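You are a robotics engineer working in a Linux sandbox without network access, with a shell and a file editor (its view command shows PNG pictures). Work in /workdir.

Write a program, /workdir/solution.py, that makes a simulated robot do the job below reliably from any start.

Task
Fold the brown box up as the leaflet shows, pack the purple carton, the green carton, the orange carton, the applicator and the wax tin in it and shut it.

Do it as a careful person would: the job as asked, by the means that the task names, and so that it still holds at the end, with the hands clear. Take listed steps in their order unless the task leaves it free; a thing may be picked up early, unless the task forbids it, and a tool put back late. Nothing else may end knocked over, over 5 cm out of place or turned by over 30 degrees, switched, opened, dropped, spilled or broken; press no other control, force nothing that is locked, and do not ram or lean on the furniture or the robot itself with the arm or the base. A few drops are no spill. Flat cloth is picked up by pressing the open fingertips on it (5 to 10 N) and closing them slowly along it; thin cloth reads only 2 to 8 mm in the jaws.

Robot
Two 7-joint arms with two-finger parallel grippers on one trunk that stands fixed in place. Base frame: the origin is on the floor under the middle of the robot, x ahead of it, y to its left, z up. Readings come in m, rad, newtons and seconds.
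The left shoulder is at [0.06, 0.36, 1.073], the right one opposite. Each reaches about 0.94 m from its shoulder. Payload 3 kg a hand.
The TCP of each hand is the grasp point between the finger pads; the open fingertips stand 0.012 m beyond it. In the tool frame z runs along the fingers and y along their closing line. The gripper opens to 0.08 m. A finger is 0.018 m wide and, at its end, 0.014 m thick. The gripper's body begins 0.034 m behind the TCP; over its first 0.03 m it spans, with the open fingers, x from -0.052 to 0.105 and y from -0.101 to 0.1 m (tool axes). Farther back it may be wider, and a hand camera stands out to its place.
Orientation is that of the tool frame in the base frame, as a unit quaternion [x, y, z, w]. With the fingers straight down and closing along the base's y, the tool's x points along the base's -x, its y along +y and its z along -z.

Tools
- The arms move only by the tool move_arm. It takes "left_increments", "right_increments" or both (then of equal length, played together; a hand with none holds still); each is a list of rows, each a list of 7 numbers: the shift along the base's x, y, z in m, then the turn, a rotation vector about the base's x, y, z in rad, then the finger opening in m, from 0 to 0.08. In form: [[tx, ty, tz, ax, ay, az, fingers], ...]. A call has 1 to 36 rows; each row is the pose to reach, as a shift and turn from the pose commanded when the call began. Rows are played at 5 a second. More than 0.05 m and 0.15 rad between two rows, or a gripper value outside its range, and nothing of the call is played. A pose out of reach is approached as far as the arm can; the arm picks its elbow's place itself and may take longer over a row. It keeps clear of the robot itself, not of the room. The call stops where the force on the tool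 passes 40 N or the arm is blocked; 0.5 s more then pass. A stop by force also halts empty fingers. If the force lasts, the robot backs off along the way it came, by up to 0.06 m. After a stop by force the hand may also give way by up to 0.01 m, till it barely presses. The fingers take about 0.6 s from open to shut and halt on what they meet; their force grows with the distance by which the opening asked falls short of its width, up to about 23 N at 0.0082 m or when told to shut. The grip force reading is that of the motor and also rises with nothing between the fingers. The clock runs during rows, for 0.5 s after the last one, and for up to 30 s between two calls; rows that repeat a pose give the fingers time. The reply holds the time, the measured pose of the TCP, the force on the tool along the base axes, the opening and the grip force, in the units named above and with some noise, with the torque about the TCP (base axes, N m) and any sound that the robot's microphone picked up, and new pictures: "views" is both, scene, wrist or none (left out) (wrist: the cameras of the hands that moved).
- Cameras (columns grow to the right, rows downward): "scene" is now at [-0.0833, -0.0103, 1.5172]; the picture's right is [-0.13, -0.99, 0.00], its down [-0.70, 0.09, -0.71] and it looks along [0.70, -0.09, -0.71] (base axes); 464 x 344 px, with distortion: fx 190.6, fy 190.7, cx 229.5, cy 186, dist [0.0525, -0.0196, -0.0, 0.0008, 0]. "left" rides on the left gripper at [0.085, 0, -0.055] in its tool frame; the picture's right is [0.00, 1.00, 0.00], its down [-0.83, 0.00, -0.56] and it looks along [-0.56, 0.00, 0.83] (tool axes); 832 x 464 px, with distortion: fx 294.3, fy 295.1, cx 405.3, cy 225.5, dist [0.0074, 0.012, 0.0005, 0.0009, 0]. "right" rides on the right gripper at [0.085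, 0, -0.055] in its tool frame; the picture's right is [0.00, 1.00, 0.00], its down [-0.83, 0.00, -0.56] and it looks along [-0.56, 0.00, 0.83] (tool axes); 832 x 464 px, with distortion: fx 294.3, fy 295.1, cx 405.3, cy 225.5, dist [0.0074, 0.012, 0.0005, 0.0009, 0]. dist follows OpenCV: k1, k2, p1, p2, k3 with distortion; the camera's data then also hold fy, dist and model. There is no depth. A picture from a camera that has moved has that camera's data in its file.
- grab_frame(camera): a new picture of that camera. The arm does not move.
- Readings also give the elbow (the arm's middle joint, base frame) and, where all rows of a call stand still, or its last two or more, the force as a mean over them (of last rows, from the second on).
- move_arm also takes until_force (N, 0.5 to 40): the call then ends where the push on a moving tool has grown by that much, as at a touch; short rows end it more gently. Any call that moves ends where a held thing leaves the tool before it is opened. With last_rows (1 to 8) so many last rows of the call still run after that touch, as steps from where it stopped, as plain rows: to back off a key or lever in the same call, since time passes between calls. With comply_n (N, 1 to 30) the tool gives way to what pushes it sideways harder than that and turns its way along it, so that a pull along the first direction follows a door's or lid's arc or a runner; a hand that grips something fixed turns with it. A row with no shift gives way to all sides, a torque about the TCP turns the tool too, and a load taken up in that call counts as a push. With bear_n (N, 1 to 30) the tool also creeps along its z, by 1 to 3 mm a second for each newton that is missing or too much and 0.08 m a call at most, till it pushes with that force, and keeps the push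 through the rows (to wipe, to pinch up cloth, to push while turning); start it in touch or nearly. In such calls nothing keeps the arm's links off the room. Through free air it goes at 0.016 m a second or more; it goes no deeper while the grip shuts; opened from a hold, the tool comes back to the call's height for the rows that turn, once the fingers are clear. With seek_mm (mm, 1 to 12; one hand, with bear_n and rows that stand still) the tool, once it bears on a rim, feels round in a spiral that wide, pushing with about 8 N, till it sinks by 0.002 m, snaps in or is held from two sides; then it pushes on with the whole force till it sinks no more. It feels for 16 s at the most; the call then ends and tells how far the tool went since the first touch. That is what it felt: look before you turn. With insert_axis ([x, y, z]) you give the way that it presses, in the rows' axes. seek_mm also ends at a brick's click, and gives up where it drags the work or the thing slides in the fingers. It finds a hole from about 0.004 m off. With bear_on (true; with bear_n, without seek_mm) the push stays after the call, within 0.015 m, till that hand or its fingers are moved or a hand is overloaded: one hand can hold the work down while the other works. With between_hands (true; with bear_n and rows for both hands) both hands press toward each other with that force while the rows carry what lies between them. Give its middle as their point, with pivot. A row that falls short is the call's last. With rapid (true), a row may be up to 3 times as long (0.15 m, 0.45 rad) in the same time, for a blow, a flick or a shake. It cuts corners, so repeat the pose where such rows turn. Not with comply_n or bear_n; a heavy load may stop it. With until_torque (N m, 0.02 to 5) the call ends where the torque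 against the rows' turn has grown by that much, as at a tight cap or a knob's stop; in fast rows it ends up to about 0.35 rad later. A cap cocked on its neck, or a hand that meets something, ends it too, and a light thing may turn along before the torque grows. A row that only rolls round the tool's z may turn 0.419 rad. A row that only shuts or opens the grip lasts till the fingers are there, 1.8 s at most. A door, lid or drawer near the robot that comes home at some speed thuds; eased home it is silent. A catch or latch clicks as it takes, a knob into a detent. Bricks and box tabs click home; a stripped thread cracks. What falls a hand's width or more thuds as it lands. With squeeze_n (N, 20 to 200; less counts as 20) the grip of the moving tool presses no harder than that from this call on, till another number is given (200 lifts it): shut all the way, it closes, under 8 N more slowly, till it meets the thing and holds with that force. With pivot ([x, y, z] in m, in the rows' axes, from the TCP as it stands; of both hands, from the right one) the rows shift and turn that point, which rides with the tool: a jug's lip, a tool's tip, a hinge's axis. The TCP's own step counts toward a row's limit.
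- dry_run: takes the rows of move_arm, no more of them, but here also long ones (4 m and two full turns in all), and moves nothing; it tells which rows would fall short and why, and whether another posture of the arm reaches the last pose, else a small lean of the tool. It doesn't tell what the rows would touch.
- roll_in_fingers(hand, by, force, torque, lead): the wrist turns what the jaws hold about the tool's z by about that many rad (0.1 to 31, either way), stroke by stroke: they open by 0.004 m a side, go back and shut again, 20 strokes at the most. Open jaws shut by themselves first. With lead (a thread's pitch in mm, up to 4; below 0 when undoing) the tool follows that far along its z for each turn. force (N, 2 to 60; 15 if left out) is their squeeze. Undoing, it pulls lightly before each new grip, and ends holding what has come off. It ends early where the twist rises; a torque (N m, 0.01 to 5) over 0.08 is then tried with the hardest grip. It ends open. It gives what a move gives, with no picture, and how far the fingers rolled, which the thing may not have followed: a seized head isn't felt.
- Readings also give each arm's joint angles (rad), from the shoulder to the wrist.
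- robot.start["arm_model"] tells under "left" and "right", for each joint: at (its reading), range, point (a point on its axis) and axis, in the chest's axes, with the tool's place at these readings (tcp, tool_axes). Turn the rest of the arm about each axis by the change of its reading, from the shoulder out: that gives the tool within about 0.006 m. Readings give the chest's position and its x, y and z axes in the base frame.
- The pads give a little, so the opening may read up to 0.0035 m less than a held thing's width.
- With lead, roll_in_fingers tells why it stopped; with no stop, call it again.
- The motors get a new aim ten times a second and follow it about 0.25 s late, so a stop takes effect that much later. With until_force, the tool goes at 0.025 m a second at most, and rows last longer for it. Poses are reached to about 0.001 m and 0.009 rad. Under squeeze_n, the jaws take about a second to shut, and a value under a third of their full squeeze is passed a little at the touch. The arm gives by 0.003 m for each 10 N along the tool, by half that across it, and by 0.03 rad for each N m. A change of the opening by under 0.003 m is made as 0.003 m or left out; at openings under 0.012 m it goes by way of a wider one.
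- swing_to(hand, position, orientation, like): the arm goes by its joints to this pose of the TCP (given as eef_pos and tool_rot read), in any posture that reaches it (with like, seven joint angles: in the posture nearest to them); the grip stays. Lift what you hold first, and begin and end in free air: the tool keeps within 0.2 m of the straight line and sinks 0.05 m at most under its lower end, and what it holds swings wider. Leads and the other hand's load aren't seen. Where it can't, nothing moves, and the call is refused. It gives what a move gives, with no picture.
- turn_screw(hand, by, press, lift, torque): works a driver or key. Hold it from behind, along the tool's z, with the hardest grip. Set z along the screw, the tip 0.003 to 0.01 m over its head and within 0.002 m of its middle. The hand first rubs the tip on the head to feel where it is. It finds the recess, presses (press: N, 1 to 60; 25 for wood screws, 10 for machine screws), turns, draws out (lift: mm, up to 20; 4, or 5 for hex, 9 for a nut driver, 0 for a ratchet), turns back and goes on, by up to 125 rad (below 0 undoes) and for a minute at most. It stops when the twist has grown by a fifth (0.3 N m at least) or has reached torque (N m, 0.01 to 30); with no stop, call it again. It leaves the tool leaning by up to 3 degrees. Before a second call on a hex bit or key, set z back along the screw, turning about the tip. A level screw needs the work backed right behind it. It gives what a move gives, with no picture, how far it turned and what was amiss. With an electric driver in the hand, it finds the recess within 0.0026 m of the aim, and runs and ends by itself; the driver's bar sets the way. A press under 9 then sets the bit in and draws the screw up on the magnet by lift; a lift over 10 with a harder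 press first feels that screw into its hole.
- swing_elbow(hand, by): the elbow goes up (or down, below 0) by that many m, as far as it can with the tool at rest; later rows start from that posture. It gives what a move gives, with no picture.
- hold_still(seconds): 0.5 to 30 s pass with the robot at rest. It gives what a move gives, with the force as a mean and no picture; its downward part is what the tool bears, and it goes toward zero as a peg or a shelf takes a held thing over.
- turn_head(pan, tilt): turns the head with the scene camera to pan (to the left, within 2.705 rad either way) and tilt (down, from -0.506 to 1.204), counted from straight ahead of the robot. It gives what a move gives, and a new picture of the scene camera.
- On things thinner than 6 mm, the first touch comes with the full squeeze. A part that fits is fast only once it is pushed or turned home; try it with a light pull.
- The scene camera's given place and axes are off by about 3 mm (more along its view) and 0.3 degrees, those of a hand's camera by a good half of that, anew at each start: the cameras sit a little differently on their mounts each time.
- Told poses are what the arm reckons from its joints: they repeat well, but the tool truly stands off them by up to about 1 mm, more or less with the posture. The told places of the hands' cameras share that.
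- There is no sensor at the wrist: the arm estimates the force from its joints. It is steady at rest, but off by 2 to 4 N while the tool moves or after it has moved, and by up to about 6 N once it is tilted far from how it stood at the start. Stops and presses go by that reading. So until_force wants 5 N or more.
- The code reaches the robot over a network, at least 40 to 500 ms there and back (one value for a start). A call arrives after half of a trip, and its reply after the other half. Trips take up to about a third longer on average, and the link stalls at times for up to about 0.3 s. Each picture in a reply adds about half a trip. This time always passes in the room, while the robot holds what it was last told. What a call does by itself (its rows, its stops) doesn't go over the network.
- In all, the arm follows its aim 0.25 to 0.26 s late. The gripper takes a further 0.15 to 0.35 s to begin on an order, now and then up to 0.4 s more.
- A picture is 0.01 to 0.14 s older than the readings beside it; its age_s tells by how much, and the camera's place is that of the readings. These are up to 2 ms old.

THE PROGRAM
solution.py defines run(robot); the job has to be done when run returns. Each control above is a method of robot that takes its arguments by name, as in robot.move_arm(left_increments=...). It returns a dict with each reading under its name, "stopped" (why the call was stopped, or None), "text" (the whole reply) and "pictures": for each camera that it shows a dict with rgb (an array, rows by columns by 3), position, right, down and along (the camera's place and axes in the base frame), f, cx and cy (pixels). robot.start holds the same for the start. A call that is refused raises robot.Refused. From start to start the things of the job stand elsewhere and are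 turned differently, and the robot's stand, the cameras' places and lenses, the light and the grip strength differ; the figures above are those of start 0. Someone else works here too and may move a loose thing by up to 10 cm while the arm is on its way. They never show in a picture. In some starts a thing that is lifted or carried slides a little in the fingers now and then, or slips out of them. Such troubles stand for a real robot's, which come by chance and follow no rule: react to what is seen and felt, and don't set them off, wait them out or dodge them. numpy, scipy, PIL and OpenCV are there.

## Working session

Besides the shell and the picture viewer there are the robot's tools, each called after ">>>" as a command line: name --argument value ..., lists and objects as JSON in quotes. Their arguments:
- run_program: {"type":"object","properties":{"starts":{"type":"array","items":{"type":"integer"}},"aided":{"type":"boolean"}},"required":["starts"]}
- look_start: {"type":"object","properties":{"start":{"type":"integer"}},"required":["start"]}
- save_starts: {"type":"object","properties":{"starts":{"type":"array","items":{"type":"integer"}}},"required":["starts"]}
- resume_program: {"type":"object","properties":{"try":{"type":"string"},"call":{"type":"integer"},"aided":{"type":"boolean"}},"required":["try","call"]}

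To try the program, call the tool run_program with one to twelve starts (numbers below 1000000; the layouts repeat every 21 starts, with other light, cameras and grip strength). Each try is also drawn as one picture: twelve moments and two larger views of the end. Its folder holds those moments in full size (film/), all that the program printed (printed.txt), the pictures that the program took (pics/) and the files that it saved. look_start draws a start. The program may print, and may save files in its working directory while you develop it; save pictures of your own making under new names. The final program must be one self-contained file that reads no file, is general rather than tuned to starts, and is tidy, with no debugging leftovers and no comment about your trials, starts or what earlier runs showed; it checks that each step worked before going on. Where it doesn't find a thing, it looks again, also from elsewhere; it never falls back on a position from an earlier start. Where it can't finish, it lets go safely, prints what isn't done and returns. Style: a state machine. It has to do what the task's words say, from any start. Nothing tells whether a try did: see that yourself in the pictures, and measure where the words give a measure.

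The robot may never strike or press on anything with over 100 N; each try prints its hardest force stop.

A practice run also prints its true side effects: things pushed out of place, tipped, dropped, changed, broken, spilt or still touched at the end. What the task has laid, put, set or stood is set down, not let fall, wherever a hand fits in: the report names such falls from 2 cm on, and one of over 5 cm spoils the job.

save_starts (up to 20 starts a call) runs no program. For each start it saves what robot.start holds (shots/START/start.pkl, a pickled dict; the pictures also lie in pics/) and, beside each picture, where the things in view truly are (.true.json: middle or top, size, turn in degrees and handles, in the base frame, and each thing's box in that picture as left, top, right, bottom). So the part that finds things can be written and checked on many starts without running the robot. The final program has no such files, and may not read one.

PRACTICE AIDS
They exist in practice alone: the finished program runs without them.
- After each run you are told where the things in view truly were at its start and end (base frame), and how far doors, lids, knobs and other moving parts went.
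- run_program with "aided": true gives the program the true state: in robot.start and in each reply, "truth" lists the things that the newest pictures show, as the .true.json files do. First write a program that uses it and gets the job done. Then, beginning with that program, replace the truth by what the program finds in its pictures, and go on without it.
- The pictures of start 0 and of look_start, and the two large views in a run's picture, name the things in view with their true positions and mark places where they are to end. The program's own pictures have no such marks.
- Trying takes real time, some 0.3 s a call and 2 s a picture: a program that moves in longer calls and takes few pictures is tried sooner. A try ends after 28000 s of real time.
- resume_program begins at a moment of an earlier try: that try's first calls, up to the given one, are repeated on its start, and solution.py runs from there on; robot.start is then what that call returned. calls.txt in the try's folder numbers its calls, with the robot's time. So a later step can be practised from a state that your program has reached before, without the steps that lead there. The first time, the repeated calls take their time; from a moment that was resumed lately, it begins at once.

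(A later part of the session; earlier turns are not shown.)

```bash
cd /workdir; cat src/d_hands.py
```

```text
# ---------------------------------------------------------------------------- folding moves

def widest_roll(gap):
    """The roll at which the palm of a hand standing on its inner finger nears the table."""
    overhang = 94 - gap / 2
    return math.degrees(math.acos(4 / math.hypot(46, overhang))) - atand(overhang, 46)


def plan_bend(crease, most):
    """The inset and the (roll, gap, opening asked) rows that bend a panel by rolling and closing."""
    fold, overhang = crease.fold, crease.overhangs
    for roll in np.arange(-20 if overhang else -1 if fold < 9 else 0.5, 26):
        inset = crease.inset_for(roll)
        hooked = crease.edge_in_hand(inset, fold, roll)[1]
        if hooked < 23:
            break
    asked = 76.9 if overhang or fold >= 22 else 74 if fold < 9 else 75.4
    gap, rows = 80, [(roll, 79, asked)] * 3
    while roll + 2.5 < widest_roll(gap) - 1 and fold < most:
        roll += 2.5
        while crease.edge_in_hand(inset, fold, roll)[1] < hooked and fold < 90 + roll:
            fold += 0.25
        gap = crease.gap_at(inset, fold, roll)
        asked = gap - 3 if gap <= asked - 0.05 else asked
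        rows.append((roll, gap - 1, asked))
    if hooked > 18:
        while fold < min(most, 104 + roll) and gap > 17:
            gap -= 3.05
            roll = min(roll, widest_roll(gap - 2))
            while crease.gap_at(inset, fold, roll) > gap and fold < most:
                fold += 0.25
            rows.append((roll, gap - 1, gap - 3))
        rows += plan_tip_push(inset, fold, most, roll, gap, rows[-1][2], 5)
    return inset, rows[0][0], rows


def plan_overfold(crease, most):
    """The same for a standing panel that is to be pushed over and down."""
    for first_roll in range(24, 0, -1):
        inset = crease.inset_for(first_roll)
        if crease.edge_in_hand(inset, crease.fold, first_roll)[1] > 20:
            break
    fold, roll, gap, rows = crease.fold, first_roll, 80, []
    while fold < 90 + roll:
        gap -= 3.05
        roll = min(roll + 2, widest_roll(gap - 2) - 1)
        while crease.gap_at(inset, fold, roll) > gap and fold < most:
            fold += 0.25
        rows.append((roll, gap - 1, gap - 2))
    return inset, first_roll, rows + plan_tip_push(inset, fold, most, roll, gap, gap - 2, 4)


def plan_tip_push(inset, fold, most, roll, gap, asked, step):
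    """Rows in which the outer fingertip follows one spot of the panel over the crease."""
    radius, rows = (gap + 9) * sind(roll) / sind(fold), []
    while fold < most:
        fold = min(most, fold + step)
        out = inset + radius * cosd(fold) + 1.5 * sind(fold)
        up = radius * sind(fold) - 1.5 * cosd(fold) - 1.5
        gap = math.hypot(out, up) - 9
        asked = gap - 2 if gap <= asked - 1.05 else asked
        rows.append((atand(up, out), gap, asked))
    return rows


Hold = collections.namedtuple('Hold', 'hand spot camera opening lean')
FRONT_HOLD = Hold(LEFT, (65, -155), (1, 0), 66, 0)
HOLDS = {'near side': Hold(RIGHT, (-40, 20), (-1, 0), 80, 0), 'far side': FRONT_HOLD,
         'near back ear': FRONT_HOLD, 'far back ear': FRONT_HOLD,
         'far front ear': Hold(LEFT, (68, -188), (0, -1), 30, 14),
         'near front ear': Hold(RIGHT, (0, 170), (0, 1), 80, 0)}


class Hands:
    """The moves that fold the box. Each starts and ends with the fingers clear of the card."""

    SINK = 0.45     # mm that an arm's aim must sink for each newton of push
    SWAY = 0.1      # mm that a pressing fingertip strays forward for each newton
    DENT = 0.45     # mm that the card gives under a touch
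    DWELL = 5       # s for which a fold is held; it then keeps 0.6 of its angle

    def __init__(self, arms):
        self.arms = arms
        self.holder = LEFT
        self.clicked = False    # whether the front wall's tabs were heard to click into their slots

    # ---- one finger holds the sheet down, the other folds the panel beyond the crease

    def roll_of(self, crease):
        return math.degrees(math.asin(self.arms.pose(RIGHT)[1].apply(UP) @ crease.outward))

    def height_of(self, crease, across):
        """The height of the point that lies across mm outward of the right fingertips' middle."""
        return crease.local(self.arms.tip(RIGHT))[1] + across * sind(self.roll_of(crease))

    def press_down(self, crease, roll, gap, height, force, extra_roll):
        """Sinks the inner finger onto the sheet until it pushes with about that force."""
        shares = np.minimum(1, np.arange(1, 9) / 7)
        extra_roll += 0.07 * force - 0.5 * crease.outward[0]
        bottom = CARD - self.SINK * force
        poses = [(*crease.stance(s, roll + s * extra_roll, gap, height + s * (bottom - height)), gap) for s in shares]
        rows = np.array(self.arms.increments(crease.stance(0, roll, gap, height), poses))
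        rows[:, 0] -= self.SWAY * force * shares / 1000
        return self.arms.rows(RIGHT, rows)

    def pry(self, crease):
        """Cracks a crease: the outer finger pinches the panel's edge and rolls it up."""
        arms, inset, flat = self.arms, 9, crease.fold < FLAT
        force, squeezes = (19, (4.8, 3.1, 3.1)) if crease.buckles else (25, (6.3, 3.1))
        roll = -math.degrees(3.9 / (crease.width + inset)) if flat else -1
        gap = crease.gap_at(inset, crease.fold, roll)
        table = self.feel_table(crease, inset + 16, roll, gap) if flat else -0.4
        arms.travel(RIGHT, *crease.stance(inset - 5, roll, gap, 16), gap, height=TABLE + (0.014 if flat else 0.13))
        arms.must(RIGHT, crease.stance(inset - 5, roll, gap, table + 5.6), step=0.006)
        arms.move(RIGHT, crease.stance(inset + 2, roll, gap, table + 5.2), step=0.002)
        standing = self.press_down(crease, roll, gap, CARD + 1.2, force, 0.6)
        if standing and (not flat or self.level(crease, gap, table, force)):
            asked = gap
            for squeeze in squeezes:
                asked -= squeeze
                pinch = [*(-0.0005 * crease.outward), 0, 0, 0, asked / 1000]
                if not arms.rows(RIGHT, [pinch] * 3) or arms.grip(RIGHT) > 6:
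                    break
            gap = arms.gap(RIGHT)
            rolls = np.linspace(0, min(widest_roll(gap) + 3.5, 42 - 0.8 * crease.fold), 15)
            poses = [(*crease.stance(r * inset / 520, r, gap - min(3, r / 10) * inset / 26), asked) for r in rolls]
            if not arms.reply['stopped'] and self.play(poses) and arms.gap(RIGHT) > asked:
                arms.wait(self.DWELL)
        self.step_off(crease)

    def feel_table(self, crease, inset, roll, gap):
        """The height at which the right arm finds the table, by a touch on the flat panel, mm."""
        self.arms.travel(RIGHT, *crease.stance(inset, roll, gap, 14), gap)
        self.arms.move(RIGHT, crease.stance(inset, roll, gap, 2), step=0.001, until_force=5)
        return self.height_of(crease, gap / 2 + 9) - CARD + self.DENT

    def play(self, poses):
        """Plays the poses as steps from the first, which stands for the right hand's present aim."""
        return all(self.arms.rows(RIGHT, self.arms.increments(poses[first], poses[first + 1:first + 37]))
                   for first in range(0, len(poses) - 1, 36))

    def level(self, crease, gap, table, force):
        """Trims roll and push until the outer finger just grazes the table."""
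        for _ in range(3):
            roll, lack = self.roll_of(crease), force - self.arms.force(RIGHT)[2]
            high = self.height_of(crease, gap / 2) - table - 0.1
            if abs(high) < 0.2 and abs(lack) < 4:
                break
            poses = [(*crease.stance(0, roll - s * math.degrees(high / (gap + 9)), gap, CARD - 0.4 * lack * s), gap)
                     for s in (0.33, 0.67, 1)]
            if not self.arms.rows(RIGHT, self.arms.increments(crease.stance(0, roll, gap), poses)):
                return False
        return True

    def bend(self, crease):
        """Bends a panel whose edge is off the table."""
        self.stroke(crease, *plan_bend(crease, min(crease.most, 140)), force=20)
        self.step_off(crease)

    def turn_up(self, crease):
        """Takes a half-raised panel by its faces and turns it on."""
        arms, fold = self.arms, crease.fold
        edge = np.array([crease.width * cosd(fold) + 1.5 * sind(fold),
                         crease.width * sind(fold) - 1.5 * cosd(fold) + 1.5])

        def grip_at(angle, radius):
            return crease.point(radius * cosd(angle), 1.5 + radius * sind(angle)), crease.turn(angle - 90)

        for roll in range(-22, 0):
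            depth = min(20, (edge[1] + 13.5 * sind(roll) - 1.5) / cosd(roll))
            gap = max(22, 3 + (6 + depth * cosd(fold - roll)) / sind(fold - roll))
            middle = edge + np.array([[sind(roll), cosd(roll)], [-cosd(roll), sind(roll)]]) @ [depth, 3 - gap / 2]
            around = crease.point(*middle), crease.turn(roll)
            above = around[0] - around[1].apply(UP * 0.04), around[1]
            if max(stretch(RIGHT, *around), stretch(RIGHT, *above)) < REACH:
                break
        radius = crease.width - depth + 2
        most = min(crease.most, 88 + atand(radius + 47, 103))
        arms.travel(RIGHT, *above, gap, height=above[0][2] + 0.04)
        arms.must(RIGHT, around, step=0.006)
        arms.set_jaws(RIGHT, 0)
        arms.move(RIGHT, grip_at(90 + roll, radius), step=0.002)
        arms.move(RIGHT, *(grip_at(angle, radius) for angle in np.linspace(90 + roll, most, 16)))
        arms.wait(self.DWELL)
        rest = max(90 + roll, 0.6 * most)
        arms.move(RIGHT, *(grip_at(angle, radius) for angle in np.linspace(most, rest, 8)))
        arms.must(RIGHT, *[(*arms.aim[RIGHT], 40)] * 3, grip_at(rest, crease.width + 25))

    def overfold(self, crease):
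        """Folds a standing panel nearly flat onto the sheet, so that it stays upright."""
        if self.stroke(crease, *plan_overfold(crease, crease.most), force=18):
            self.arms.wait(self.DWELL)
        self.step_off(crease)

    def stroke(self, crease, inset, roll, rows, force):
        """Stands the inner finger on the sheet and plays the rows. Tells whether they ran to their end."""
        arms = self.arms
        tip, turn = crease.stance(inset - 4, roll, 80, 4.8)
        far, near = (tip - turn.apply(UP * back) for back in (0.035, 0.006))
        arms.must(RIGHT, *arms.route(RIGHT, far, turn, 80), (near, turn))
        arms.move(RIGHT, (tip, turn), crease.stance(inset + 1.5, roll, 80, 4.8), step=0.002)
        going = self.press_down(crease, roll, 80, self.height_of(crease, -49), force, 0)
        for _ in range(2):
            lack = force - arms.force(RIGHT)[2]
            if going and abs(lack) >= 3:
                going = arms.nudge(RIGHT, [-UP * 0.0004 * lack * s for s in (0.33, 0.67, 1)])
        poses = [(*crease.stance(0, r, gap), asked) for r, gap, asked in rows]
        return going and self.play([crease.stance(0, roll, 80), *poses])

    def step_off(self, crease):
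        """Takes the weight off the inner finger, opens outward and withdraws."""
        arms = self.arms
        rise = min(0.011, 0.003 + 0.0004 * max(arms.force(RIGHT)[2], 0))
        free = arms.tip(RIGHT)[2] + 0.003
        for _ in range(3):
            if arms.nudge(RIGHT, [UP * rise / 2, UP * rise]) or arms.tip(RIGHT)[2] > free:
                break
        tip, turn = arms.pose(RIGHT)
        across, gap = turn.apply([0, 1, 0]), arms.gap(RIGHT)
        across *= np.sign(across @ crease.outward)
        path = [(tip + across * (g - gap) / 2000, turn, g) for g in np.linspace(gap, 80, 2 + int((80 - gap) / 10))[1:]]
        back = path[-1][0] - turn.apply(UP * 0.03)
        away = [(back, turn, 80), (back + UP * 0.05, crease.turn(0))]
        if not arms.move(RIGHT, *path, *away):
            arms.must(RIGHT, path[-1], *away)

    def carry(self, box, goal):
        """Slides the box to the goal by its near side wall."""
        arms, fold = self.arms, box.folds['near side']

        def grip_at(place, radius):
            crease = Crease(place, 'near side')
            return crease.point(radius * cosd(fold), 1.5 + radius * sind(fold)), crease.turn(fold - 90)

        arms.travel(RIGHT, *grip_at(box, 75), 30)
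        arms.must(RIGHT, grip_at(box, 33), step=0.015)
        arms.set_jaws(RIGHT, 0)
        arms.move(RIGHT, grip_at(goal, 33), step=0.012)
        arms.set_jaws(RIGHT, 30)
        arms.must(RIGHT, grip_at(goal, 80), step=0.02)

    # ---- one hand keeps the box still

    def press_sheet(self, box, hold):
        """Presses the flat sheet on the table with both fingertips, and keeps pressing."""
        arms, force, hand, camera = self.arms, 18, hold.hand, box.way(*hold.camera, 0)
        turn = tool_turn(-UP * cosd(hold.lean) - camera * sind(hold.lean), camera)
        arms.travel(hand, box.point(*hold.spot, 14), turn, hold.opening)
        arms.must(hand, (box.point(*hold.spot, 4.5 + 9 * sind(hold.lean)), turn), step=0.003)
        push = np.array([-self.SWAY * force, 0, -1.5 - 0.42 * force]) / 1000
        arms.nudge(hand, [push * s for s in np.linspace(0.125, 1, 8)])
        self.keep_pressing(hand, force)

    def press_back_ears(self, box):
        """The right palm bears on the back ears, which keeps the sides upright and the box still."""
        turn = tool_turn(-UP, box.way(0, 1, 0))
        self.arms.travel(RIGHT, box.point(0, 117, 18), turn, 30)
        self.arms.move(RIGHT, (box.point(0, 117, 0), turn), step=0.002)
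        self.keep_pressing(RIGHT, 16)

    def keep_pressing(self, hand, force):
        self.holder = hand
        if not self.arms.nudge(hand, [np.zeros(3)] * 4, bear_n=force, bear_on=True):
            raise Setback(f'the {hand} hand could not hold the box down')

    def stop_pressing(self, hand):
        self.arms.nudge(hand, [UP * z for z in (0.005, 0.012, 0.04, 0.08)])

    def grip_near_side(self, box, y, pitch):
        arms, turn = self.arms, tool_turn(box.way(0, sind(pitch), -cosd(pitch)), box.way(0, -1, 0))
        tip, self.holder = box.point(101.5, y, 8 + pitch), LEFT
        arms.travel(LEFT, tip - turn.apply(UP * 0.05), turn, 30)
        arms.must(LEFT, (tip, turn), step=0.02)
        arms.set_jaws(LEFT, 0)
        arms.shift(LEFT, -UP * 0.0015)

    def release_near_side(self):
        tip, turn = self.arms.aim[LEFT]
        self.arms.must(LEFT, *[(tip + UP * 0.0015, turn, 30)] * 3, (tip - turn.apply(UP * 0.05), turn), step=0.02)

    # ---- the sides

    def push_side(self, hand, box, side, most):
        """Closed fingers fold a side wall over, so far that it springs back to upright."""
        arms, crease, lean = self.arms, Crease(box, side), 24 if hand == LEFT else 0
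        turn = tool_turn(-sind(lean) * crease.outward - cosd(lean) * UP, crease.outward)

        def pushing(fold, clear=0.0):
            radius, down = (np.interp(fold + lean, [85, 95], ends) for ends in ([53, 44], [9, 0]))
            out = radius * cosd(fold) + 1.5 * sind(fold) + 9 * cosd(lean) - down * sind(lean)
< truncated lines 293-299 >
...  return leaned(pose, crease.along, lean_needed(hand, [pose], crease.along))

        folds = np.linspace(crease.fold, most, 30)
        path = [pushing(crease.fold, 12), *map(pushing, folds)]
        sway = np.clip(lean_needed(hand, path, turn.apply([1, 0, 0])), 17, 20)
        beside, *path = map(in_reach, path)
        arms.travel(hand, *beside, 0, height=0.85)
        arms.move(hand, *path)
        arms.wait(self.DWELL)
        reached = folds[np.argmin([np.linalg.norm(arms.tip(hand) - tip) for tip, _ in path])]
        back = [in_reach(pushing(fold)) for fold in np.linspace(reached, 0.6 * reached - 20, 7)[1:]]
        arms.must(hand, *back, (back[-1][0] + crease.outward * 0.008 + UP * 0.02, back[-1][1]))

    # ---- the ears

    def sweep_ear(self, hand, box, ear, most):
        """The outer finger folds the ear in while the inner one keeps the side wall from tipping."""
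        arms, (sx, sy) = self.arms, np.sign(PANELS[ear].hinge)
        side, camera = box.folds[PANELS[ear].parent], -1 if ear == 'far front ear' else 1

        def pose(x, y, swing):
            turn = tool_turn(-UP, box.way(camera * cosd(swing), -camera * sx * sy * sind(swing), 0))
            upright, axis = (box.point(sx * x, sy * y, 16), turn), box.way(0, 1, 0)
            return leaned(upright, axis, lean_needed(hand, [upright], axis, 0.028), 0.028)

        def backed(swing):
            return pose(85 + 8 * min(1, (42 - swing) / 25) + 47 * sind(swing), 38 + 47 * cosd(swing), swing)

        def pushing(fold, clear=0.0):
            off = 9 * abs(cosd(fold)) + 7 * abs(sind(fold)) + 1.5 + clear
            x = 101.5 + 20 * cosd(side + 6 * cosd(fold)) - 42 * sind(fold) + off * cosd(fold)
            return pose(x, 41.5 + 42 * cosd(fold) + off * sind(fold), 0)

        arms.travel(hand, *backed(42), 80, height=0.85)
        arms.must(hand, *map(backed, np.linspace(42, -8, 14)), *map(pushing, np.linspace(52, most, 13)))
        arms.wait(self.DWELL)
        rest = 0.6 * most - 10
        tip, turn = pushing(rest, 4)
        arms.must(hand, *map(pushing, np.linspace(most - 15, rest, 4)), (tip, turn), (tip + UP * 0.09, turn))

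    def tuck_ear(self, box, ear):
        """Closed fingers fold a back ear on, until it stays out of the back wall's way."""
        sx, turn = np.sign(PANELS[ear].hinge[0]), tool_turn(-UP, box.way(0, 1, 0))

        def pushing(fold, z=30):
            off = 14 * abs(cosd(fold)) + 9 * abs(sind(fold)) + 1.5
            x, y = 101.5 - 38 * sind(fold) + off * cosd(fold), 88.5 + 38 * cosd(fold) + off * sind(fold)
            return box.point(sx * x, y, z), turn

        start = box.folds[ear] - 18
        self.arms.travel(RIGHT, *pushing(start), 0, height=0.84)
        self.arms.must(RIGHT, *map(pushing, np.linspace(start, 146, 18)))
        self.arms.wait(self.DWELL)
        self.arms.must(RIGHT, *map(pushing, np.linspace(134, 76, 6)), pushing(76, 85))

    # ---- the front wall

    FRONT_X = 45    # where along the front wall the left hand works

    def pull_front(self, box):
        """Cracks the front wall's crease by pulling at the standing inner wall."""
        arms, crease = self.arms, Crease(box, 'front', self.FRONT_X)
        slope = sum(box.folds[name] for name in ('front', 'ridge', 'inner'))

        def grip_at(fold, slope, along=39):
            return (crease.point(53 * cosd(fold) + along * cosd(slope), 1.5 + 53 * sind(fold) + along * sind(slope)),
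                    crease.turn(slope - 90))

        pull = [grip_at(f, np.interp(f, [crease.fold, max(50, crease.fold + 10)], [slope, 100]))
                for f in np.linspace(crease.fold, 80, 20)]
        pull += [grip_at(f, 68 + 0.4 * f) for f in np.linspace(70, 42, 4)]
        path = [grip_at(crease.fold, slope, 85), *pull, grip_at(42, 84.8, 85)]
        lean = lean_needed(LEFT, path, box.way(0, 1, 0))
        above, *pull, away = (leaned(pose, box.way(0, 1, 0), lean) for pose in path)
        arms.travel(LEFT, *above, 40, height=0.88)
        arms.must(LEFT, pull[0], step=0.02)
        arms.set_jaws(LEFT, 0)
        arms.move(LEFT, *pull[1:])
        arms.must(LEFT, *[(*arms.aim[LEFT], 40)] * 3, away)

    def roll_front(self, box):
        """Stands the front wall up, rolls the inner wall over the ears and presses its tabs into their slots."""
        arms, crease, axis = self.arms, Crease(box, 'front', self.FRONT_X), box.way(0, 1, 0)
        slope = sum(box.folds[name] for name in ('front', 'ridge', 'inner'))

        def inner_at(out, up, roll, gap):
            return crease.point(out + gap / 2 * cosd(roll), up + gap / 2 * sind(roll)), crease.turn(roll), gap

        def outer_at(up, roll, gap, asked):
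            return crease.point(2 - gap / 2 * cosd(roll), up - gap / 2 * sind(roll)), crease.turn(roll), asked

        def pushing(fold, slope, roll, gap):
            back = 14 * np.clip((190 + roll - slope) / 20, 0, 1)
            return inner_at(53 * cosd(fold) + 34 * cosd(slope) + 1.5 * sind(slope) + back * cosd(roll),
                            1.5 + 53 * sind(fold) + 34 * sind(slope) - 1.5 * cosd(slope) + back * sind(roll), roll, gap)

        if slope - crease.fold > 85:
            over = [inner_at(15, 68, -28, 56), inner_at(3, 68, -33, 56), inner_at(-20, 69, -40, 52)]
        else:
            over = [pushing(crease.fold + (85 - crease.fold) * s, slope + (125 - slope) * s, -22 - 20 * s, 50)
                    for s in np.linspace(0, 1, 8)] + [pushing(86, 140, -42, 56), pushing(88, 155, -42, 52)]
        over += [inner_at(*p) for p in ((-34, 62, -40, 48), (-36, 54, -36, 46), (-35, 46, -28, 41), (-31, 36, -15, 34),
                                        (-25, 29, -5, 27), (-19, 25, 0, 21))]
        ends = [outer_at(18, 8, 24, 24), outer_at(18, 8, 15, 0), outer_at(18, 0, 10, 0)]
        lean = lean_needed(LEFT, over + ends, axis, 0.04)
        *over, wide, pinched, upright = (leaned(p, axis, lean, 0.04) for p in over + ends)
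        clicks = arms.clicks
        if crease.fold > 80:
            arms.park(RIGHT)
            arms.travel(LEFT, wide[0] - wide[1].apply(UP * 0.07), wide[1], 60)
            arms.must(LEFT, (*wide[:2], 60), step=0.008)
        else:
            self.press_back_ears(box)
            arms.travel(LEFT, over[0][0] + crease.outward * 0.012, *over[0][1:], height=0.89)
            arms.must(LEFT, *over, step=0.005)
            self.stop_pressing(RIGHT)
            arms.move(LEFT, wide, step=0.003)
        arms.move(LEFT, *[pinched] * 4, upright, step=0.003)
        for _ in range(6):
            if arms.clicks > clicks:
                break
            self.seat_tabs()
        tip, turn = arms.pose(LEFT)
        arms.move(LEFT, *[(tip, turn, 40)] * 3, (tip - turn.apply(UP * 0.08), turn), step=0.02)
        self.clicked = arms.clicks > clicks

    def seat_tabs(self):
        """The left fingers pinch the tabs over their slots, and ease off while the palm bears on the ridge."""
        arms = self.arms
        arms.rows(LEFT, [[0] * 7] * 4)
        arms.rows(LEFT, [[0] * 7] * 8, bear_n=24)
        arms.rows(LEFT, [[0] * 6 + [0.013]] * 12, bear_n=26)
        arms.nudge(LEFT, [UP * 0.005, UP * 0.011])

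    def press_ridge(self, box):
        """Presses the tabs to the bottom of their slots. Gives the ridge's height, mm."""
        turn = tool_turn(-UP, box.way(1, 0, 0))
        self.arms.travel(RIGHT, box.point(0, -76, 66), turn, 0)
        self.arms.move(RIGHT, (box.point(0, -76, 45), turn), step=0.001)
        height = box.local(self.arms.tip(RIGHT))[2]
        self.arms.must(RIGHT, (box.point(0, -76, 90), turn), step=0.01)
        return height

    # ---- the back wall and the lid

    def lift_lid(self, box):
        """Cracks the back wall's crease by lifting the lid at its flap."""
        arms, flap = self.arms, box.folds['flap']

        def grip_at(fold, along=20):
            slope = fold + flap
            return (box.lid_point(fold, 0, -35, 172.5 + along * cosd(flap), along * sind(flap)),
                    tool_turn(box.way(0, -cosd(slope), -sind(slope)), box.way(-1, 0, 0)))

        arms.travel(RIGHT, *grip_at(box.folds['back'], 70), 30)
        arms.must(RIGHT, grip_at(box.folds['back']), step=0.02)
        arms.set_jaws(RIGHT, 0)
        arms.move(RIGHT, *map(grip_at, np.linspace(box.folds['back'], 60, 20)[1:]))
        arms.move(RIGHT, *map(grip_at, np.linspace(52, 16, 6)))
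        arms.must(RIGHT, *[(*arms.aim[RIGHT], 30)] * 3, grip_at(16, 70))

    @staticmethod
    def behind_lid(box, slope, x, gap):
        """Fingers that push the lid up from behind."""
        pitch = np.clip((75 - slope) * 0.35, 0, 18)
        turn = tool_turn(box.way(0, -sind(pitch), -cosd(pitch)), box.way(0, 1, 0))
        if slope < 90:
            return box.lid_point(slope, 0, x, 174, -1.5) + turn.apply([0.009, 0, 0.014]), turn, gap
        return box.lid_point(90, slope - 90, x, 160, -1.5) + turn.apply([0.009, 0, 0]), turn, gap

    def get_behind_lid(self, box, x, gap):
        slope = box.folds['back'] + box.folds['lid']
        tip, turn, _ = self.behind_lid(box, slope, x, gap)
        self.arms.travel(RIGHT, tip + box.way(0, 0.015, -0.004), turn, gap, height=max(0.95, tip[2] + 0.06))
        return slope

    def raise_back(self, box):
        """Pushes the back wall upright once; the lid then rests high enough to be shut later."""
        slope = self.get_behind_lid(box, 0, 60)
        self.arms.move(RIGHT, *(self.behind_lid(box, s, 0, 60) for s in np.linspace(slope, 100, 26)))
        tip, turn, _ = self.behind_lid(box, 42, 0, 60)
        tip += box.way(0, 0.015, 0)
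        self.arms.must(RIGHT, *(self.behind_lid(box, s, 0, 60) for s in np.linspace(100, 42, 10)),
                       (tip, turn), (tip + UP * 0.09, turn))

    @staticmethod
    def wing_depth(radius, x):
        """How far under the lid a fingertip at x is that follows one spot of a wing round its crease."""
        return math.sqrt(radius ** 2 - np.clip(x - 98.5, 0, 0.7 * radius) ** 2)

    def astride_lid(self, box, slope, x):
        """The right hand with one fingertip on the lid and the other's corner at -x, by the far wing."""
        gap, gape, share = 66, 180 - slope, np.clip((slope - 92) / 28, 0, 1)
        dy = min((self.wing_depth(31, x) - 3.5) / max(sind(gape), 0.01), gap * cosd(20)) * share
        dx = math.sqrt(gap ** 2 - dy ** 2)
        along = np.interp(slope, [90, 120], [160, 150 - dy * cosd(gape)])
        flank = np.array([dy, -dx, 0]) / gap
        middle = np.array([-dx, -dy, 0]) / 2 - 9 * flank
        lean = turn_about(box.way(0, -1, 0), 8 * share)
        return (box.lid_point(90, slope - 90, dx - x, along, -1.5) + lean.apply(box.way(*middle)) / 1000,
                lean * tool_turn(-UP, box.way(*-flank)), gap)

    def beside_wing(self, box, slope, x):
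        """The slanted left fingers with a corner at x, by the near wing. Their tips lie flat on it once it is in."""
        turn = turn_about(UP, -3) * tool_turn(box.way(-sind(55), 0, -cosd(55)), UP)
        return box.lid_point(90, slope - 90, x, 150, self.wing_depth(28, x)) - turn.apply([0.009, -0.014, 0]), turn, 0

    def shut_lid(self, box):
        """Swings the lid over, squeezes both wings in between the sides and pushes on. Gives the slope reached."""
        arms, ajar = self.arms, 125
        slopes = np.linspace(ajar, 180, 38)
        home = [self.astride_lid(box, s, 116) for s in slopes]

        def both(slopes, xs, **options):
            steps = list(np.broadcast(slopes, xs))
            return arms.follow({RIGHT: [self.astride_lid(box, *step) for step in steps],
                                LEFT: [self.beside_wing(box, *step) for step in steps]}, **options)

        def reached():
            return int(np.argmin([abs(tip[2] - arms.tip(RIGHT)[2]) for tip, *_ in home]))

        self.grip_near_side(box, -55, 24)
        slope = self.get_behind_lid(box, -95, 66)
        arms.must(RIGHT, *(self.behind_lid(box, s, -95, 66) for s in np.linspace(slope, 89.9, 14)),
                  *(self.astride_lid(box, s, 130) for s in np.linspace(92, ajar, 13)))
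        self.release_near_side()
        tip, turn = arms.aim[LEFT]
        beside, slanted, _ = self.beside_wing(box, ajar, 160)
        arms.must(LEFT, (tip + box.way(0.06, -0.02, 0.01), turn, 0), (beside + box.way(0.01, -0.02, -0.01), slanted),
                  (beside, slanted), self.beside_wing(box, ajar, 130))
        for wide, narrow in ((130, 94.5), (94.5, 92)):
            both(ajar, np.linspace(wide, narrow, 12))
            if both(slopes[1:20], narrow, until_force=9):
                break
            both(slopes[reached()::-1], narrow)
        both(slopes[reached()], np.linspace(narrow, 116, 5))
        for first in range(reached() + 1, len(slopes), 3) if slopes[reached()] > 145 else ():
            hardest = 9 if slopes[first] < 170 else 14
            if not arms.move(RIGHT, *home[first:first + 3]) or arms.force(RIGHT)[2] > hardest:
                break
        slope = slopes[reached()]
        arms.shift(LEFT, box.way(0.07, 0, 0.01))
        if slope < 160:
            arms.move(RIGHT, *home[reached()::-2], step=0.005)
        else:
            arms.shift(RIGHT, UP * 0.03, step=0.005)
        arms.shift(RIGHT, UP * 0.1)
        return slope

    def press_lid(self, box):
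        """Presses the lid home and holds it there until its creases have set. Gives its height, mm."""
        arms, turn = self.arms, tool_turn(-UP, box.way(0, 1, 0))
        home = box.point(-25, -45, 52.5), turn
        arms.travel(RIGHT, box.point(-25, -45, 125), turn, 50, height=0.9)
        arms.move(RIGHT, home, step=0.002, until_force=12)
        if box.local(arms.tip(RIGHT))[2] > 75:
            self.keep_pressing(RIGHT, 12)
            self.tuck_flap(box)
            arms.sync(RIGHT)
            arms.move(RIGHT, home, step=0.002, until_force=12)
        arms.wait(self.DWELL)
        height = box.local(arms.tip(RIGHT))[2]
        arms.shift(RIGHT, UP * 0.06, step=0.006)
        return height

    def tuck_flap(self, box):
        """The left fingers push the flap, whose edge stands on the ridge, into the box."""
        turn = tool_turn(box.way(0, sind(45), -cosd(45)), UP)
        outside, inside = (box.point(25, y, 76) - turn.apply([0.009, 0, 0]) for y in (-108, -76))
        self.arms.travel(LEFT, outside, turn, 0, height=0.85)
        self.arms.move(LEFT, (inside, turn), step=0.002)
        self.arms.must(LEFT, (outside + UP * 0.03, turn), step=0.01)
        self.arms.park(LEFT)

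    def retreat(self):
        """Lets go of whatever the hands touch and takes them up."""
        arms = self.arms
        for hand in (OTHER[self.holder], self.holder):
            if arms.tip(hand)[2] < TABLE + 0.24:
                arms.nudge(hand, [UP * 0.002, UP * 0.004])
                tip, turn = arms.pose(hand)
                opening = min(80, arms.gap(hand) + 16)
                back = tip - turn.apply(UP * 0.04)
                arms.move(hand, *[(tip, turn, opening)] * 3, (back, turn), (back + UP * 0.06, turn), step=0.015)
```

```bash
cd /workdir; head -c 1200 runs/101_start34/calls.txt; echo; echo ....; grep -n -i "stop" runs/101_start34/calls.txt | cut -c1-260 | tail -40; ls runs/101_start34 runs/101_start34/film; ls runs/101_start34/pics | wc -l
```

```text
1 1.4 s move_arm
2 1.5 s grab_frame
3 12.2 s move_arm
4 12.3 s grab_frame
5 16.3 s move_arm
6 16.4 s grab_frame
7 20.3 s move_arm
8 20.5 s grab_frame
9 26.6 s move_arm
10 28.4 s move_arm
11 28.6 s grab_frame
12 37.7 s move_arm
13 41.8 s swing_to
14 43.6 s move_arm
15 43.7 s grab_frame
16 48.4 s move_arm
17 53.4 s swing_to
18 56.8 s move_arm
19 57.0 s grab_frame
20 60.9 s move_arm
21 61.1 s grab_frame
22 68.4 s move_arm
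23 71.2 s move_arm
24 72.5 s move_arm
25 73.5 s move_arm
26 75.0 s move_arm
27 77.2 s move_arm
28 78.5 s move_arm
29 79.7 s move_arm
30 82.1 s move_arm
31 86.2 s move_arm
32 87.2 s move_arm
33 89.9 s move_arm
34 92.1 s move_arm
35 92.2 s grab_frame
36 96.2 s move_arm
37 96.3 s grab_frame
38 103.7 s move_arm
39 106.3 s move_arm
40 107.5 s move_arm
41 108.5 s move_arm
42 110.0 s move_arm
43 112.2 s move_arm
44 113.5 s move_arm
45 114.7 s move_arm
46 116.0 s move_arm
47 122.0 s move_arm
48 125.5 s move_arm
49 131.1 s hold_still
50 132.9 s move_arm
51 135.5 s move_arm
52 137.9 s move_arm
53 138.0 s grab_frame
54 141.9 s move_arm
55 142.1 s grab_frame
56 150.1 s move_arm
57 151.9 s move_arm
58 153.4 s move_arm
59 155.6 s move_arm
60 157.1 s move_arm
61 161.7 s move_arm
62
....
runs/101_start34:
calls.txt
film
film.png
pics
printed.txt
solution.py

runs/101_start34/film:
00_0s.png
01_68s.png
02_125s.png
03_235s.png
04_380s.png
05_599s.png
06_872s.png
07_1078s.png
08_1330s.png
09_1731s.png
10_2138s.png
11_2532s.png
316
```

```bash
cd /workdir; awk '$0 ~ /./' runs/101_start36/calls.txt | sed -n '330,460p' | cut -c1-220; cat src/z_dev.py; cat dev/r.sh dev/l.sh dev/s.sh
```

```text
330 856.3 s move_arm
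331 857.0 s move_arm
332 858.5 s move_arm
333 859.7 s move_arm
334 861.7 s move_arm
335 863.0 s move_arm
336 865.2 s move_arm
337 866.2 s move_arm
338 867.2 s move_arm
339 869.2 s move_arm
340 871.4 s move_arm
341 874.7 s move_arm
342 875.7 s move_arm
343 878.5 s move_arm
344 883.1 s move_arm
345 887.3 s swing_to
346 889.7 s move_arm
347 889.7 s grab_frame
348 893.5 s move_arm
349 893.6 s grab_frame
350 901.5 s move_arm
351 903.9 s move_arm
352 905.2 s move_arm
353 909.6 s move_arm
354 915.1 s move_arm
355 916.5 s move_arm
356 917.6 s move_arm
357 919.6 s move_arm
358 920.9 s move_arm
359 923.1 s move_arm
360 926.0 s move_arm
361 927.0 s move_arm
362 928.5 s move_arm
363 930.7 s move_arm
364 933.7 s move_arm
365 934.8 s move_arm
366 936.5 s move_arm
367 938.7 s move_arm
368 941.6 s move_arm
369 942.6 s move_arm
370 944.3 s move_arm
371 946.5 s move_arm
372 949.4 s move_arm
373 950.4 s move_arm
374 951.9 s move_arm
375 954.1 s move_arm
376 957.1 s move_arm
377 958.0 s move_arm
378 959.8 s move_arm
379 961.9 s move_arm
380 964.9 s move_arm
381 965.9 s move_arm
382 968.9 s move_arm
383 973.4 s move_arm
384 978.1 s swing_to
385 980.5 s move_arm
386 980.5 s grab_frame
387 984.3 s move_arm
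388 984.4 s grab_frame
389 993.2 s move_arm
390 997.2 s move_arm
391 999.5 s move_arm
392 1001.5 s move_arm
393 1002.9 s move_arm
394 1005.0 s move_arm
395 1006.3 s move_arm
396 1007.2 s move_arm
397 1008.8 s move_arm
398 1011.1 s move_arm
399 1012.1 s move_arm
400 1013.6 s move_arm
401 1015.3 s move_arm
402 1017.5 s move_arm
403 1018.5 s move_arm
404 1019.9 s move_arm
405 1021.7 s move_arm
406 1023.8 s move_arm
407 1025.0 s move_arm
408 1025.9 s move_arm
409 1027.5 s move_arm
410 1029.6 s move_arm
411 1030.6 s move_arm
412 1031.6 s move_arm
413 1033.3 s move_arm
414 1035.5 s move_arm
415 1036.5 s move_arm
416 1037.5 s move_arm
417 1039.8 s move_arm
418 1044.2 s move_arm
419 1047.5 s swing_to
420 1051.0 s move_arm
421 1051.1 s grab_frame
422 1054.9 s move_arm
423 1054.9 s grab_frame
424 1063.2 s move_arm
425 1067.1 s move_arm
426 1069.5 s move_arm
427 1071.5 s move_arm
428 1072.8 s move_arm
429 1075.0 s move_arm
430 1076.0 s move_arm
431 1077.5 s move_arm
432 1079.2 s move_arm
433 1081.4 s move_arm
434 1082.4 s move_arm
435 1083.4 s move_arm
436 1085.0 s move_arm
437 1087.1 s move_arm
438 1088.1 s move_arm
439 1089.6 s move_arm
440 1091.2 s move_arm
441 1093.3 s move_arm
442 1094.4 s move_arm
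443 1095.3 s move_arm
444 1097.1 s move_arm
445 1099.2 s move_arm
446 1100.3 s move_arm
447 1101.3 s move_arm
448 1103.0 s move_arm
449 1105.2 s move_arm
450 1106.2 s move_arm
451 1107.6 s move_arm
452 1109.8 s move_arm
453 1114.2 s move_arm
454 1117.5 s swing_to
455 1121.0 s move_arm
456 1121.1 s grab_frame
457 1124.9 s move_arm
458 1125.0 s grab_frame
459 1133.5 s move_arm
460 1137.5 s move_arm


# ============================================================================ DEV SHIM
import json, traceback, time
np.set_printoptions(precision=3, suppress=True, linewidth=160)
TRUE_NAME = {'near side': 'right side', 'far side': 'left side', 'near front ear': 'right front ear', 'near back ear': 'right back ear',
             'far front ear': 'left front ear', 'far back ear': 'left back ear', 'front': 'front wall', 'ridge': 'wall top', 'inner': 'inner wall',
             'back': 'back wall', 'lid': 'lid', 'flap': 'lid flap', 'near wing': 'right lid wing', 'far wing': 'left lid wing'}
SHORT = dict(zip(TRUE_NAME, 'RS LS RFE RBE LFE LBE FW WT IW BW LID FL RW LW'.split()))
class Dev:
    things = {}; fresh = {}; pics = []; folds = dict.fromkeys(HINGED, 0.0); shown = dict(folds); t = 0; job = None; room = None
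def log(*a):
    with open('log.txt', 'a') as f: print(f'{Dev.t:5.0f}', *a, file=f)
def take(rep):
    Dev.t = rep.get('time_s', Dev.t)
    for t in rep.get('truth', []) or []:
        old = Dev.things.get(t['name'])
        if old and t['name'] in list(GOODS) + ['blue goods tray'] and np.linalg.norm(np.subtract(old['centre'], t['centre'])) > 0.003:
            log('   moved', t['name'], old['centre'], '->', t['centre'], t['yaw'], t['tilt'])
        Dev.things[t['name']] = Dev.fresh[t['name']] = t
    for n, tn in TRUE_NAME.items():
        if 'brown box ' + tn in Dev.things: Dev.folds[n] = Dev.things['brown box ' + tn]['now']
def true_box():
    if 'brown box' not in Dev.things: return None
    b = Dev.things['brown box']; box = Box(*b['centre'][:2], math.radians(b['yaw']), Dev.folds)
    P, Q = [[0, 0]], [b['centre'][:2]]
    F = panel_frames(Dev.folds)
    for n, tn in TRUE_NAME.items():
        t = Dev.fresh.get('brown box ' + tn)
        if t and n in MIDDLE:
            R, s = F[n]; P.append((R[0] @ [*MIDDLE[n], 1.5] + s[0])[:2] / 1000); Q.append(t['centre'][:2])
    if len(P) > 3 and 'brown box' in Dev.fresh and Dev.folds['lid'] < 20:
        P, Q = np.array(P), np.array(Q); p, q = P - P.mean(0), Q - Q.mean(0)
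        yaw = math.atan2((p[:, 0] * q[:, 1] - p[:, 1] * q[:, 0]).sum(), (p * q).sum())
        o = Q.mean(0) - Rot.from_euler('z', yaw).as_matrix()[:2, :2] @ P.mean(0)
        box = Box(*o, yaw, Dev.folds)
    return box
MIDDLE = {'near side': (128, 0), 'far side': (-128, 0), 'front': (0, -118), 'back': (0, 118), 'lid': (0, 230.75), 'ridge': (0, -148), 'flap': (0, 339.5)}
def describe(box):
    ch = ' '.join(f'{SHORT[n]}={v:.0f}' for n, v in box.folds.items() if abs(v - Dev.shown[n]) > 1.5)
    Dev.shown.update({n: v for n, v in box.folds.items() if abs(v - Dev.shown[n]) > 1.5})
    return f'({box.origin[0]:.3f},{box.origin[1]:.3f},{math.degrees(wrap(box.yaw - math.pi)):+.1f}) {ch}'
def record(kind, **more):
    with open('looks.jsonl', 'a') as f:
        f.write(json.dumps({'kind': kind, 't': Dev.t, 'pics': Dev.pics, 'things': Dev.fresh, 'folds': Dev.folds, **more}) + '\n')
    Dev.pics = []
def dump(box): return box and [*map(float, box.origin[:2]), float(box.yaw), dict(box.folds)]
class Spy:
    def __init__(self, robot): self.r = robot; self.start = robot.start; self.Refused = robot.Refused; self.calls = 0
    def __getattr__(self, name):
        def call(**kw):
            rep = getattr(self.r, name)(**kw); self.calls += 1
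            if name != 'grab_frame' and not Dev.pics: Dev.fresh = {}
            take(rep)
            if name == 'grab_frame': Dev.pics.append([kw['camera'], [float(v) for v in rep['pictures'][kw['camera']]['position']]])
            if rep['stopped'] and 'as was asked' not in rep['stopped']: log('   STOP', rep['stopped'][:75])
            for l in rep['text'].split('\n'):
                if any(w in l.lower() for w in ('sound', 'click', 'heard', 'thud')): log('   SOUND', l[:120])
            return rep
        return call
_arrived = Arms.arrived
def arrived(self, hand):
    ok = _arrived(self, hand)
    if not ok:
        (tip, turn), (aim, aim_turn) = self.pose(hand), self.aim[hand]
        log('   short', hand, aim, f'by {np.linalg.norm(tip - aim):.3f} {(turn * aim_turn.inv()).magnitude():.2f} stretch {stretch(hand, aim, aim_turn):.3f} F', self.force(hand).round(), [f.name for f in traceback.extract_stack()[-7:-2]][:4], self.reply[hand + '_joint angles'])
    return ok
Arms.arrived = arrived
_park = Arms.park
def park(self, hand):
    _park(self, hand); q = np.array(self.reply[hand + '_joint angles'])
    if np.abs(q - Dev.parked.get(hand, 9)).max() > 0.3: Dev.parked[hand] = q; log('   parked', hand, q.round(2))
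Arms.park = park; Dev.parked = {}
def traced(name):
    f = getattr(Hands, name)
    def g(self, *a, **k):
        log(name, *[x for x in a if isinstance(x, (str, int, float))], *[f'fold {x.fold:.0f} w {x.width}' for x in a if isinstance(x, Crease)], f'call {self.arms.robot.calls}')
        r = f(self, *a, **k)
        if r is not None: log('   ->', r)
        return r
    setattr(Hands, name, g)
for _n in 'pry bend turn_up overfold push_side carry sweep_ear tuck_ear pull_front roll_front press_ridge lift_lid raise_back shut_lid press_lid tuck_flap'.split(): traced(_n)
_step_off = Hands.step_off
def step_off(self, crease):
    A = self.arms; f = A.force(RIGHT); roll = self.roll_of(crease); g = A.gap(RIGHT)
    log(f'   end roll {roll:.1f} inset {-(crease.local(A.tip(RIGHT))[0] - (g / 2 + 9) * cosd(roll)):.1f} gap {g:.1f} grip {A.grip(RIGHT):.0f} F {f @ crease.outward:.0f},{f[2]:.0f}')
    _step_off(self, crease)
Hands.step_off = step_off
_level = Hands.level
def level(self, crease, gap, table, force):
    ok = _level(self, crease, gap, table, force)
    log(f'   level table {table:.2f} roll {self.roll_of(crease):.2f} high {self.height_of(crease, gap / 2) - table:.2f} F {self.arms.force(RIGHT)[2]:.0f} e {(crease.point(crease.width, 0)[0] - Dev.job.eyes.room.edge) * 1000:.0f}')
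    return ok
Hands.level = level
def note(self, tag):
    if tag.startswith('lost'): return log('  ', tag[:150])
    if not Dev.things: return log('  ', tag, self.arms.force(RIGHT).round(), self.arms.force(LEFT).round())
    take(self.arms.robot.r.grab_frame(camera='scene'))
    log('  ', tag, describe(true_box()), Dev.things['brown box']['tilt'], self.arms.force(RIGHT).round(), self.arms.force(LEFT).round())
_seat = Hands.seat_tabs
def seat(self):
    _seat(self); note(self, 'seated')
Hands.seat_tabs = seat
def _init(self, text): Exception.__init__(self, text); log('   SETBACK', text)
Setback.__init__ = _init
def errors(box, names):
    t = true_box()
    if t is None: return ''
    e, y = t.local(box.origin), math.degrees(wrap(box.yaw - t.yaw))
    out = f' E({e[0]:.1f},{e[1]:.1f},{y:.1f})' if np.abs(e).max() > 1.6 or abs(y) > 0.5 else ''
    return out + ''.join(f' E:{SHORT[n]}{box.folds[n] - t.folds[n]:+.0f}' for n in HINGED if abs(box.folds[n] - t.folds[n]) > (2.5 if n in names else 6)
                         and not (t.folds['front'] > 80 and n in FRONT_EARS + ['ridge', 'inner']))
_track = BoxFit.track
def track(self, moved):
    prior = dump(self.box); ok = _track(self, moved)
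    record('box', prior=prior, moved=list(moved), true=dump(true_box()), est=dump(self.box), ok=bool(ok), mount=list(Dev.job.eyes.mount[RIGHT]))
    log('   box' if ok else '   NOBOX', describe(true_box() or self.box) + errors(self.box, moved), f'q{self.quality(PANELS):.2f}')
    return ok
BoxFit.track = track
_survey = Eyes.survey
def survey(self):
    box = _survey(self); room = self.room
    record('survey', true=dump(true_box()), est=dump(box), mount=list(self.mount[RIGHT]))
    log(f'room edge {room.edge:.3f} tray {room.tray.min(0)} {room.tray.max(0)} towel {room.towel[:, 1].max(initial=-1):.3f} mount {(self.mount[RIGHT] * 1000).round(1)}', describe(box) + errors(box, []))
    return box
Eyes.survey = survey
def good_text(g):
    if g is None: return 'None'
    t = Dev.fresh.get(g.name); out = f'{g.name[:3]}({g.foot[0]:.3f},{g.foot[1]:.3f},{wrap(g.yaw, 180):.0f})' + ('S' if g.size != GOODS[g.name] else '')
    if t:
        e = (g.foot - t['centre'])[:2] * 1000; y = 0 if g.name == TIN else wrap(g.yaw - t['yaw'], 180)
        if np.abs(e).max() > 2.5 or abs(y) > 4 or t['tilt'] > 4: out += f"E({e[0]:.0f},{e[1]:.0f},{y:.0f},t{t['tilt']})"
    return out
_find_goods = Eyes.find_goods
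def find_goods(self, box, packed):
    try: goods = _find_goods(self, box, packed)
    finally: record('goods')
    log('   goods', *[good_text(g) for g in goods if 'E(' in good_text(g)], 'in:', *[f'{g.name[:3]}{box.local(g.foot)[:2].round()}' for g in goods if box.holds(g.foot)][-5:] if sum(box.holds(g.foot) for g in goods) > 4 else [sum(box.holds(g.foot) for g in goods)])
    return goods
Eyes.find_goods = find_goods
_find_good = Eyes.find_good
def find_good(self, name, views, box, near=None):
    g = _find_good(self, name, views, box, near)
    if near is not None: record('good', name=name); log('   hover', good_text(g))
    return g
Eyes.find_good = find_good
_pick = Packer.pick
def pick(self, good, grasp):
    log('pick', good.name, grasp.hand, f'pitch {grasp.pitch} open {grasp.opening:.0f} call {self.arms.robot.calls}'); Dev.hand = grasp.hand
    _pick(self, good, grasp)
Packer.pick = pick
_put = Packer.put
def put(self, good, grasp, foot, *a, **k):
    ok = _put(self, good, grasp, foot, *a, **k)
    if not ok: log('   put failed', good.name)
    return ok
Packer.put = put
def run(robot):
    take(robot.start); job = Dev.job = Job(Spy(robot))
    try: job.run(); print('END', job.state, Dev.t); log('END', job.state)
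    except Exception as e:
        log(traceback.format_exc()[-900:]); print('FAILED', repr(e)[:200])
def restore(job, run, t):
    """the state of the job as it was before time t in an earlier run"""
    import sys; sys.path.insert(0, '/workdir/dev'); import data
    L = data.looks(run); last = [l for l in L if l['t'] <= t and l['kind'] == 'box'][-1]; first = [l for l in L if l['kind'] == 'survey'][-1]
    job.eyes.mount[RIGHT] = np.array(last['mount']); job.box = Box(*last['est']); Dev.folds.update(last['folds']); Dev.things.update(last['things'])
    job.eyes.room = measure_room([View(data.picture(f)) for f in first['files'][:-5] + first['files'][-2:]])
    job.hands.clicked = job.box.folds['front'] > 80
#!/bin/bash
# r.sh RUN T STATE UNTIL [extra.py]: builds a solution that goes on from time T of RUN
cd /workdir
cat > tmp/resume.py <<F

def run(robot):
    take(robot.start); job = Dev.job = Job(Spy(robot))
    restore(job, '$1', $2); job.state = State.$3
    if '$4' != 'DONE': job.VISITS[State.$4] = 0
    setup(job)
    try: job.run(); print('END', job.state, Dev.t); log('END', job.state)
    except Exception as e:
        log(traceback.format_exc()[-900:]); print('FAILED', repr(e)[:200])
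def setup(job): pass
F
[ -n "$5" ] && cat $5 >> tmp/resume.py
src/build.sh dev tmp/resume.py
python3 dev/c.py $1 $(($2-3)) $(($2+3))
#!/bin/bash
# l.sh RUN from to : compact log
awk -v a=${2:-0} -v b=${3:-99999} '$1+0>=a && $1+0<=b' /workdir/runs/$1/log.txt | grep -v "^  File\|^    [a-z]\|level\|end roll" | sed -E 's/ call [0-9]+//; s/stopped in row/row/; s/the force on the tool passed its limit.*/40N/; s/ q(0\.[89][0-9]|1\.[0-9]+)$//; s/ +/ /g' | awk '{ if ($2=="box") {$1=""; $2=""; printf " |%s", $0} else printf "\n%s", $0 } END {print ""}' | cut -c1-${W:-200}
#!/bin/bash
# s.sh RUNNO : one summary line or two per start
for r in /workdir/runs/$1_start*; do
python3 - $r <<'P'
import sys,re,collections,os
r=sys.argv[1]; L=open(r+'/log.txt').read().split('\n'); c=collections.Counter(); ev=[]
for l in L:
    w=l.split()
    if len(w)<2: continue
    if w[1] in ('pry','bend','turn_up','overfold','push_side','sweep_ear','tuck_ear','pull_front','roll_front','seated','press_ridge','lift_lid','raise_back','pick','shut_lid','press_lid','tuck_flap','carry'): c[w[1]]+=1
    if w[1] in ('SETBACK','NOBOX','put'): ev.append(' '.join(w[:9])[:60])
    if w[1]=='short': c['short']+=1
    if 'STOP' in l and 'limit' in l: c['40N']+=1
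    if 'thud' in l: ev.append(w[0]+' THUD')
    if w[1]=='END': end=w[0]+' '+w[2]
base=dict(push_side=2,sweep_ear=4,tuck_ear=2,pull_front=1,roll_front=1,press_ridge=1,lift_lid=1,raise_back=1,shut_lid=1,press_lid=1,overfold=1)
print(os.path.basename(r), globals().get('end','??'), ' '.join(f'{k}={v}' for k,v in c.items() if base.get(k)!=v), '|', '; '.join(ev[:6]), f'(+{len(ev)-6})' if len(ev)>6 else '')
P
done
```

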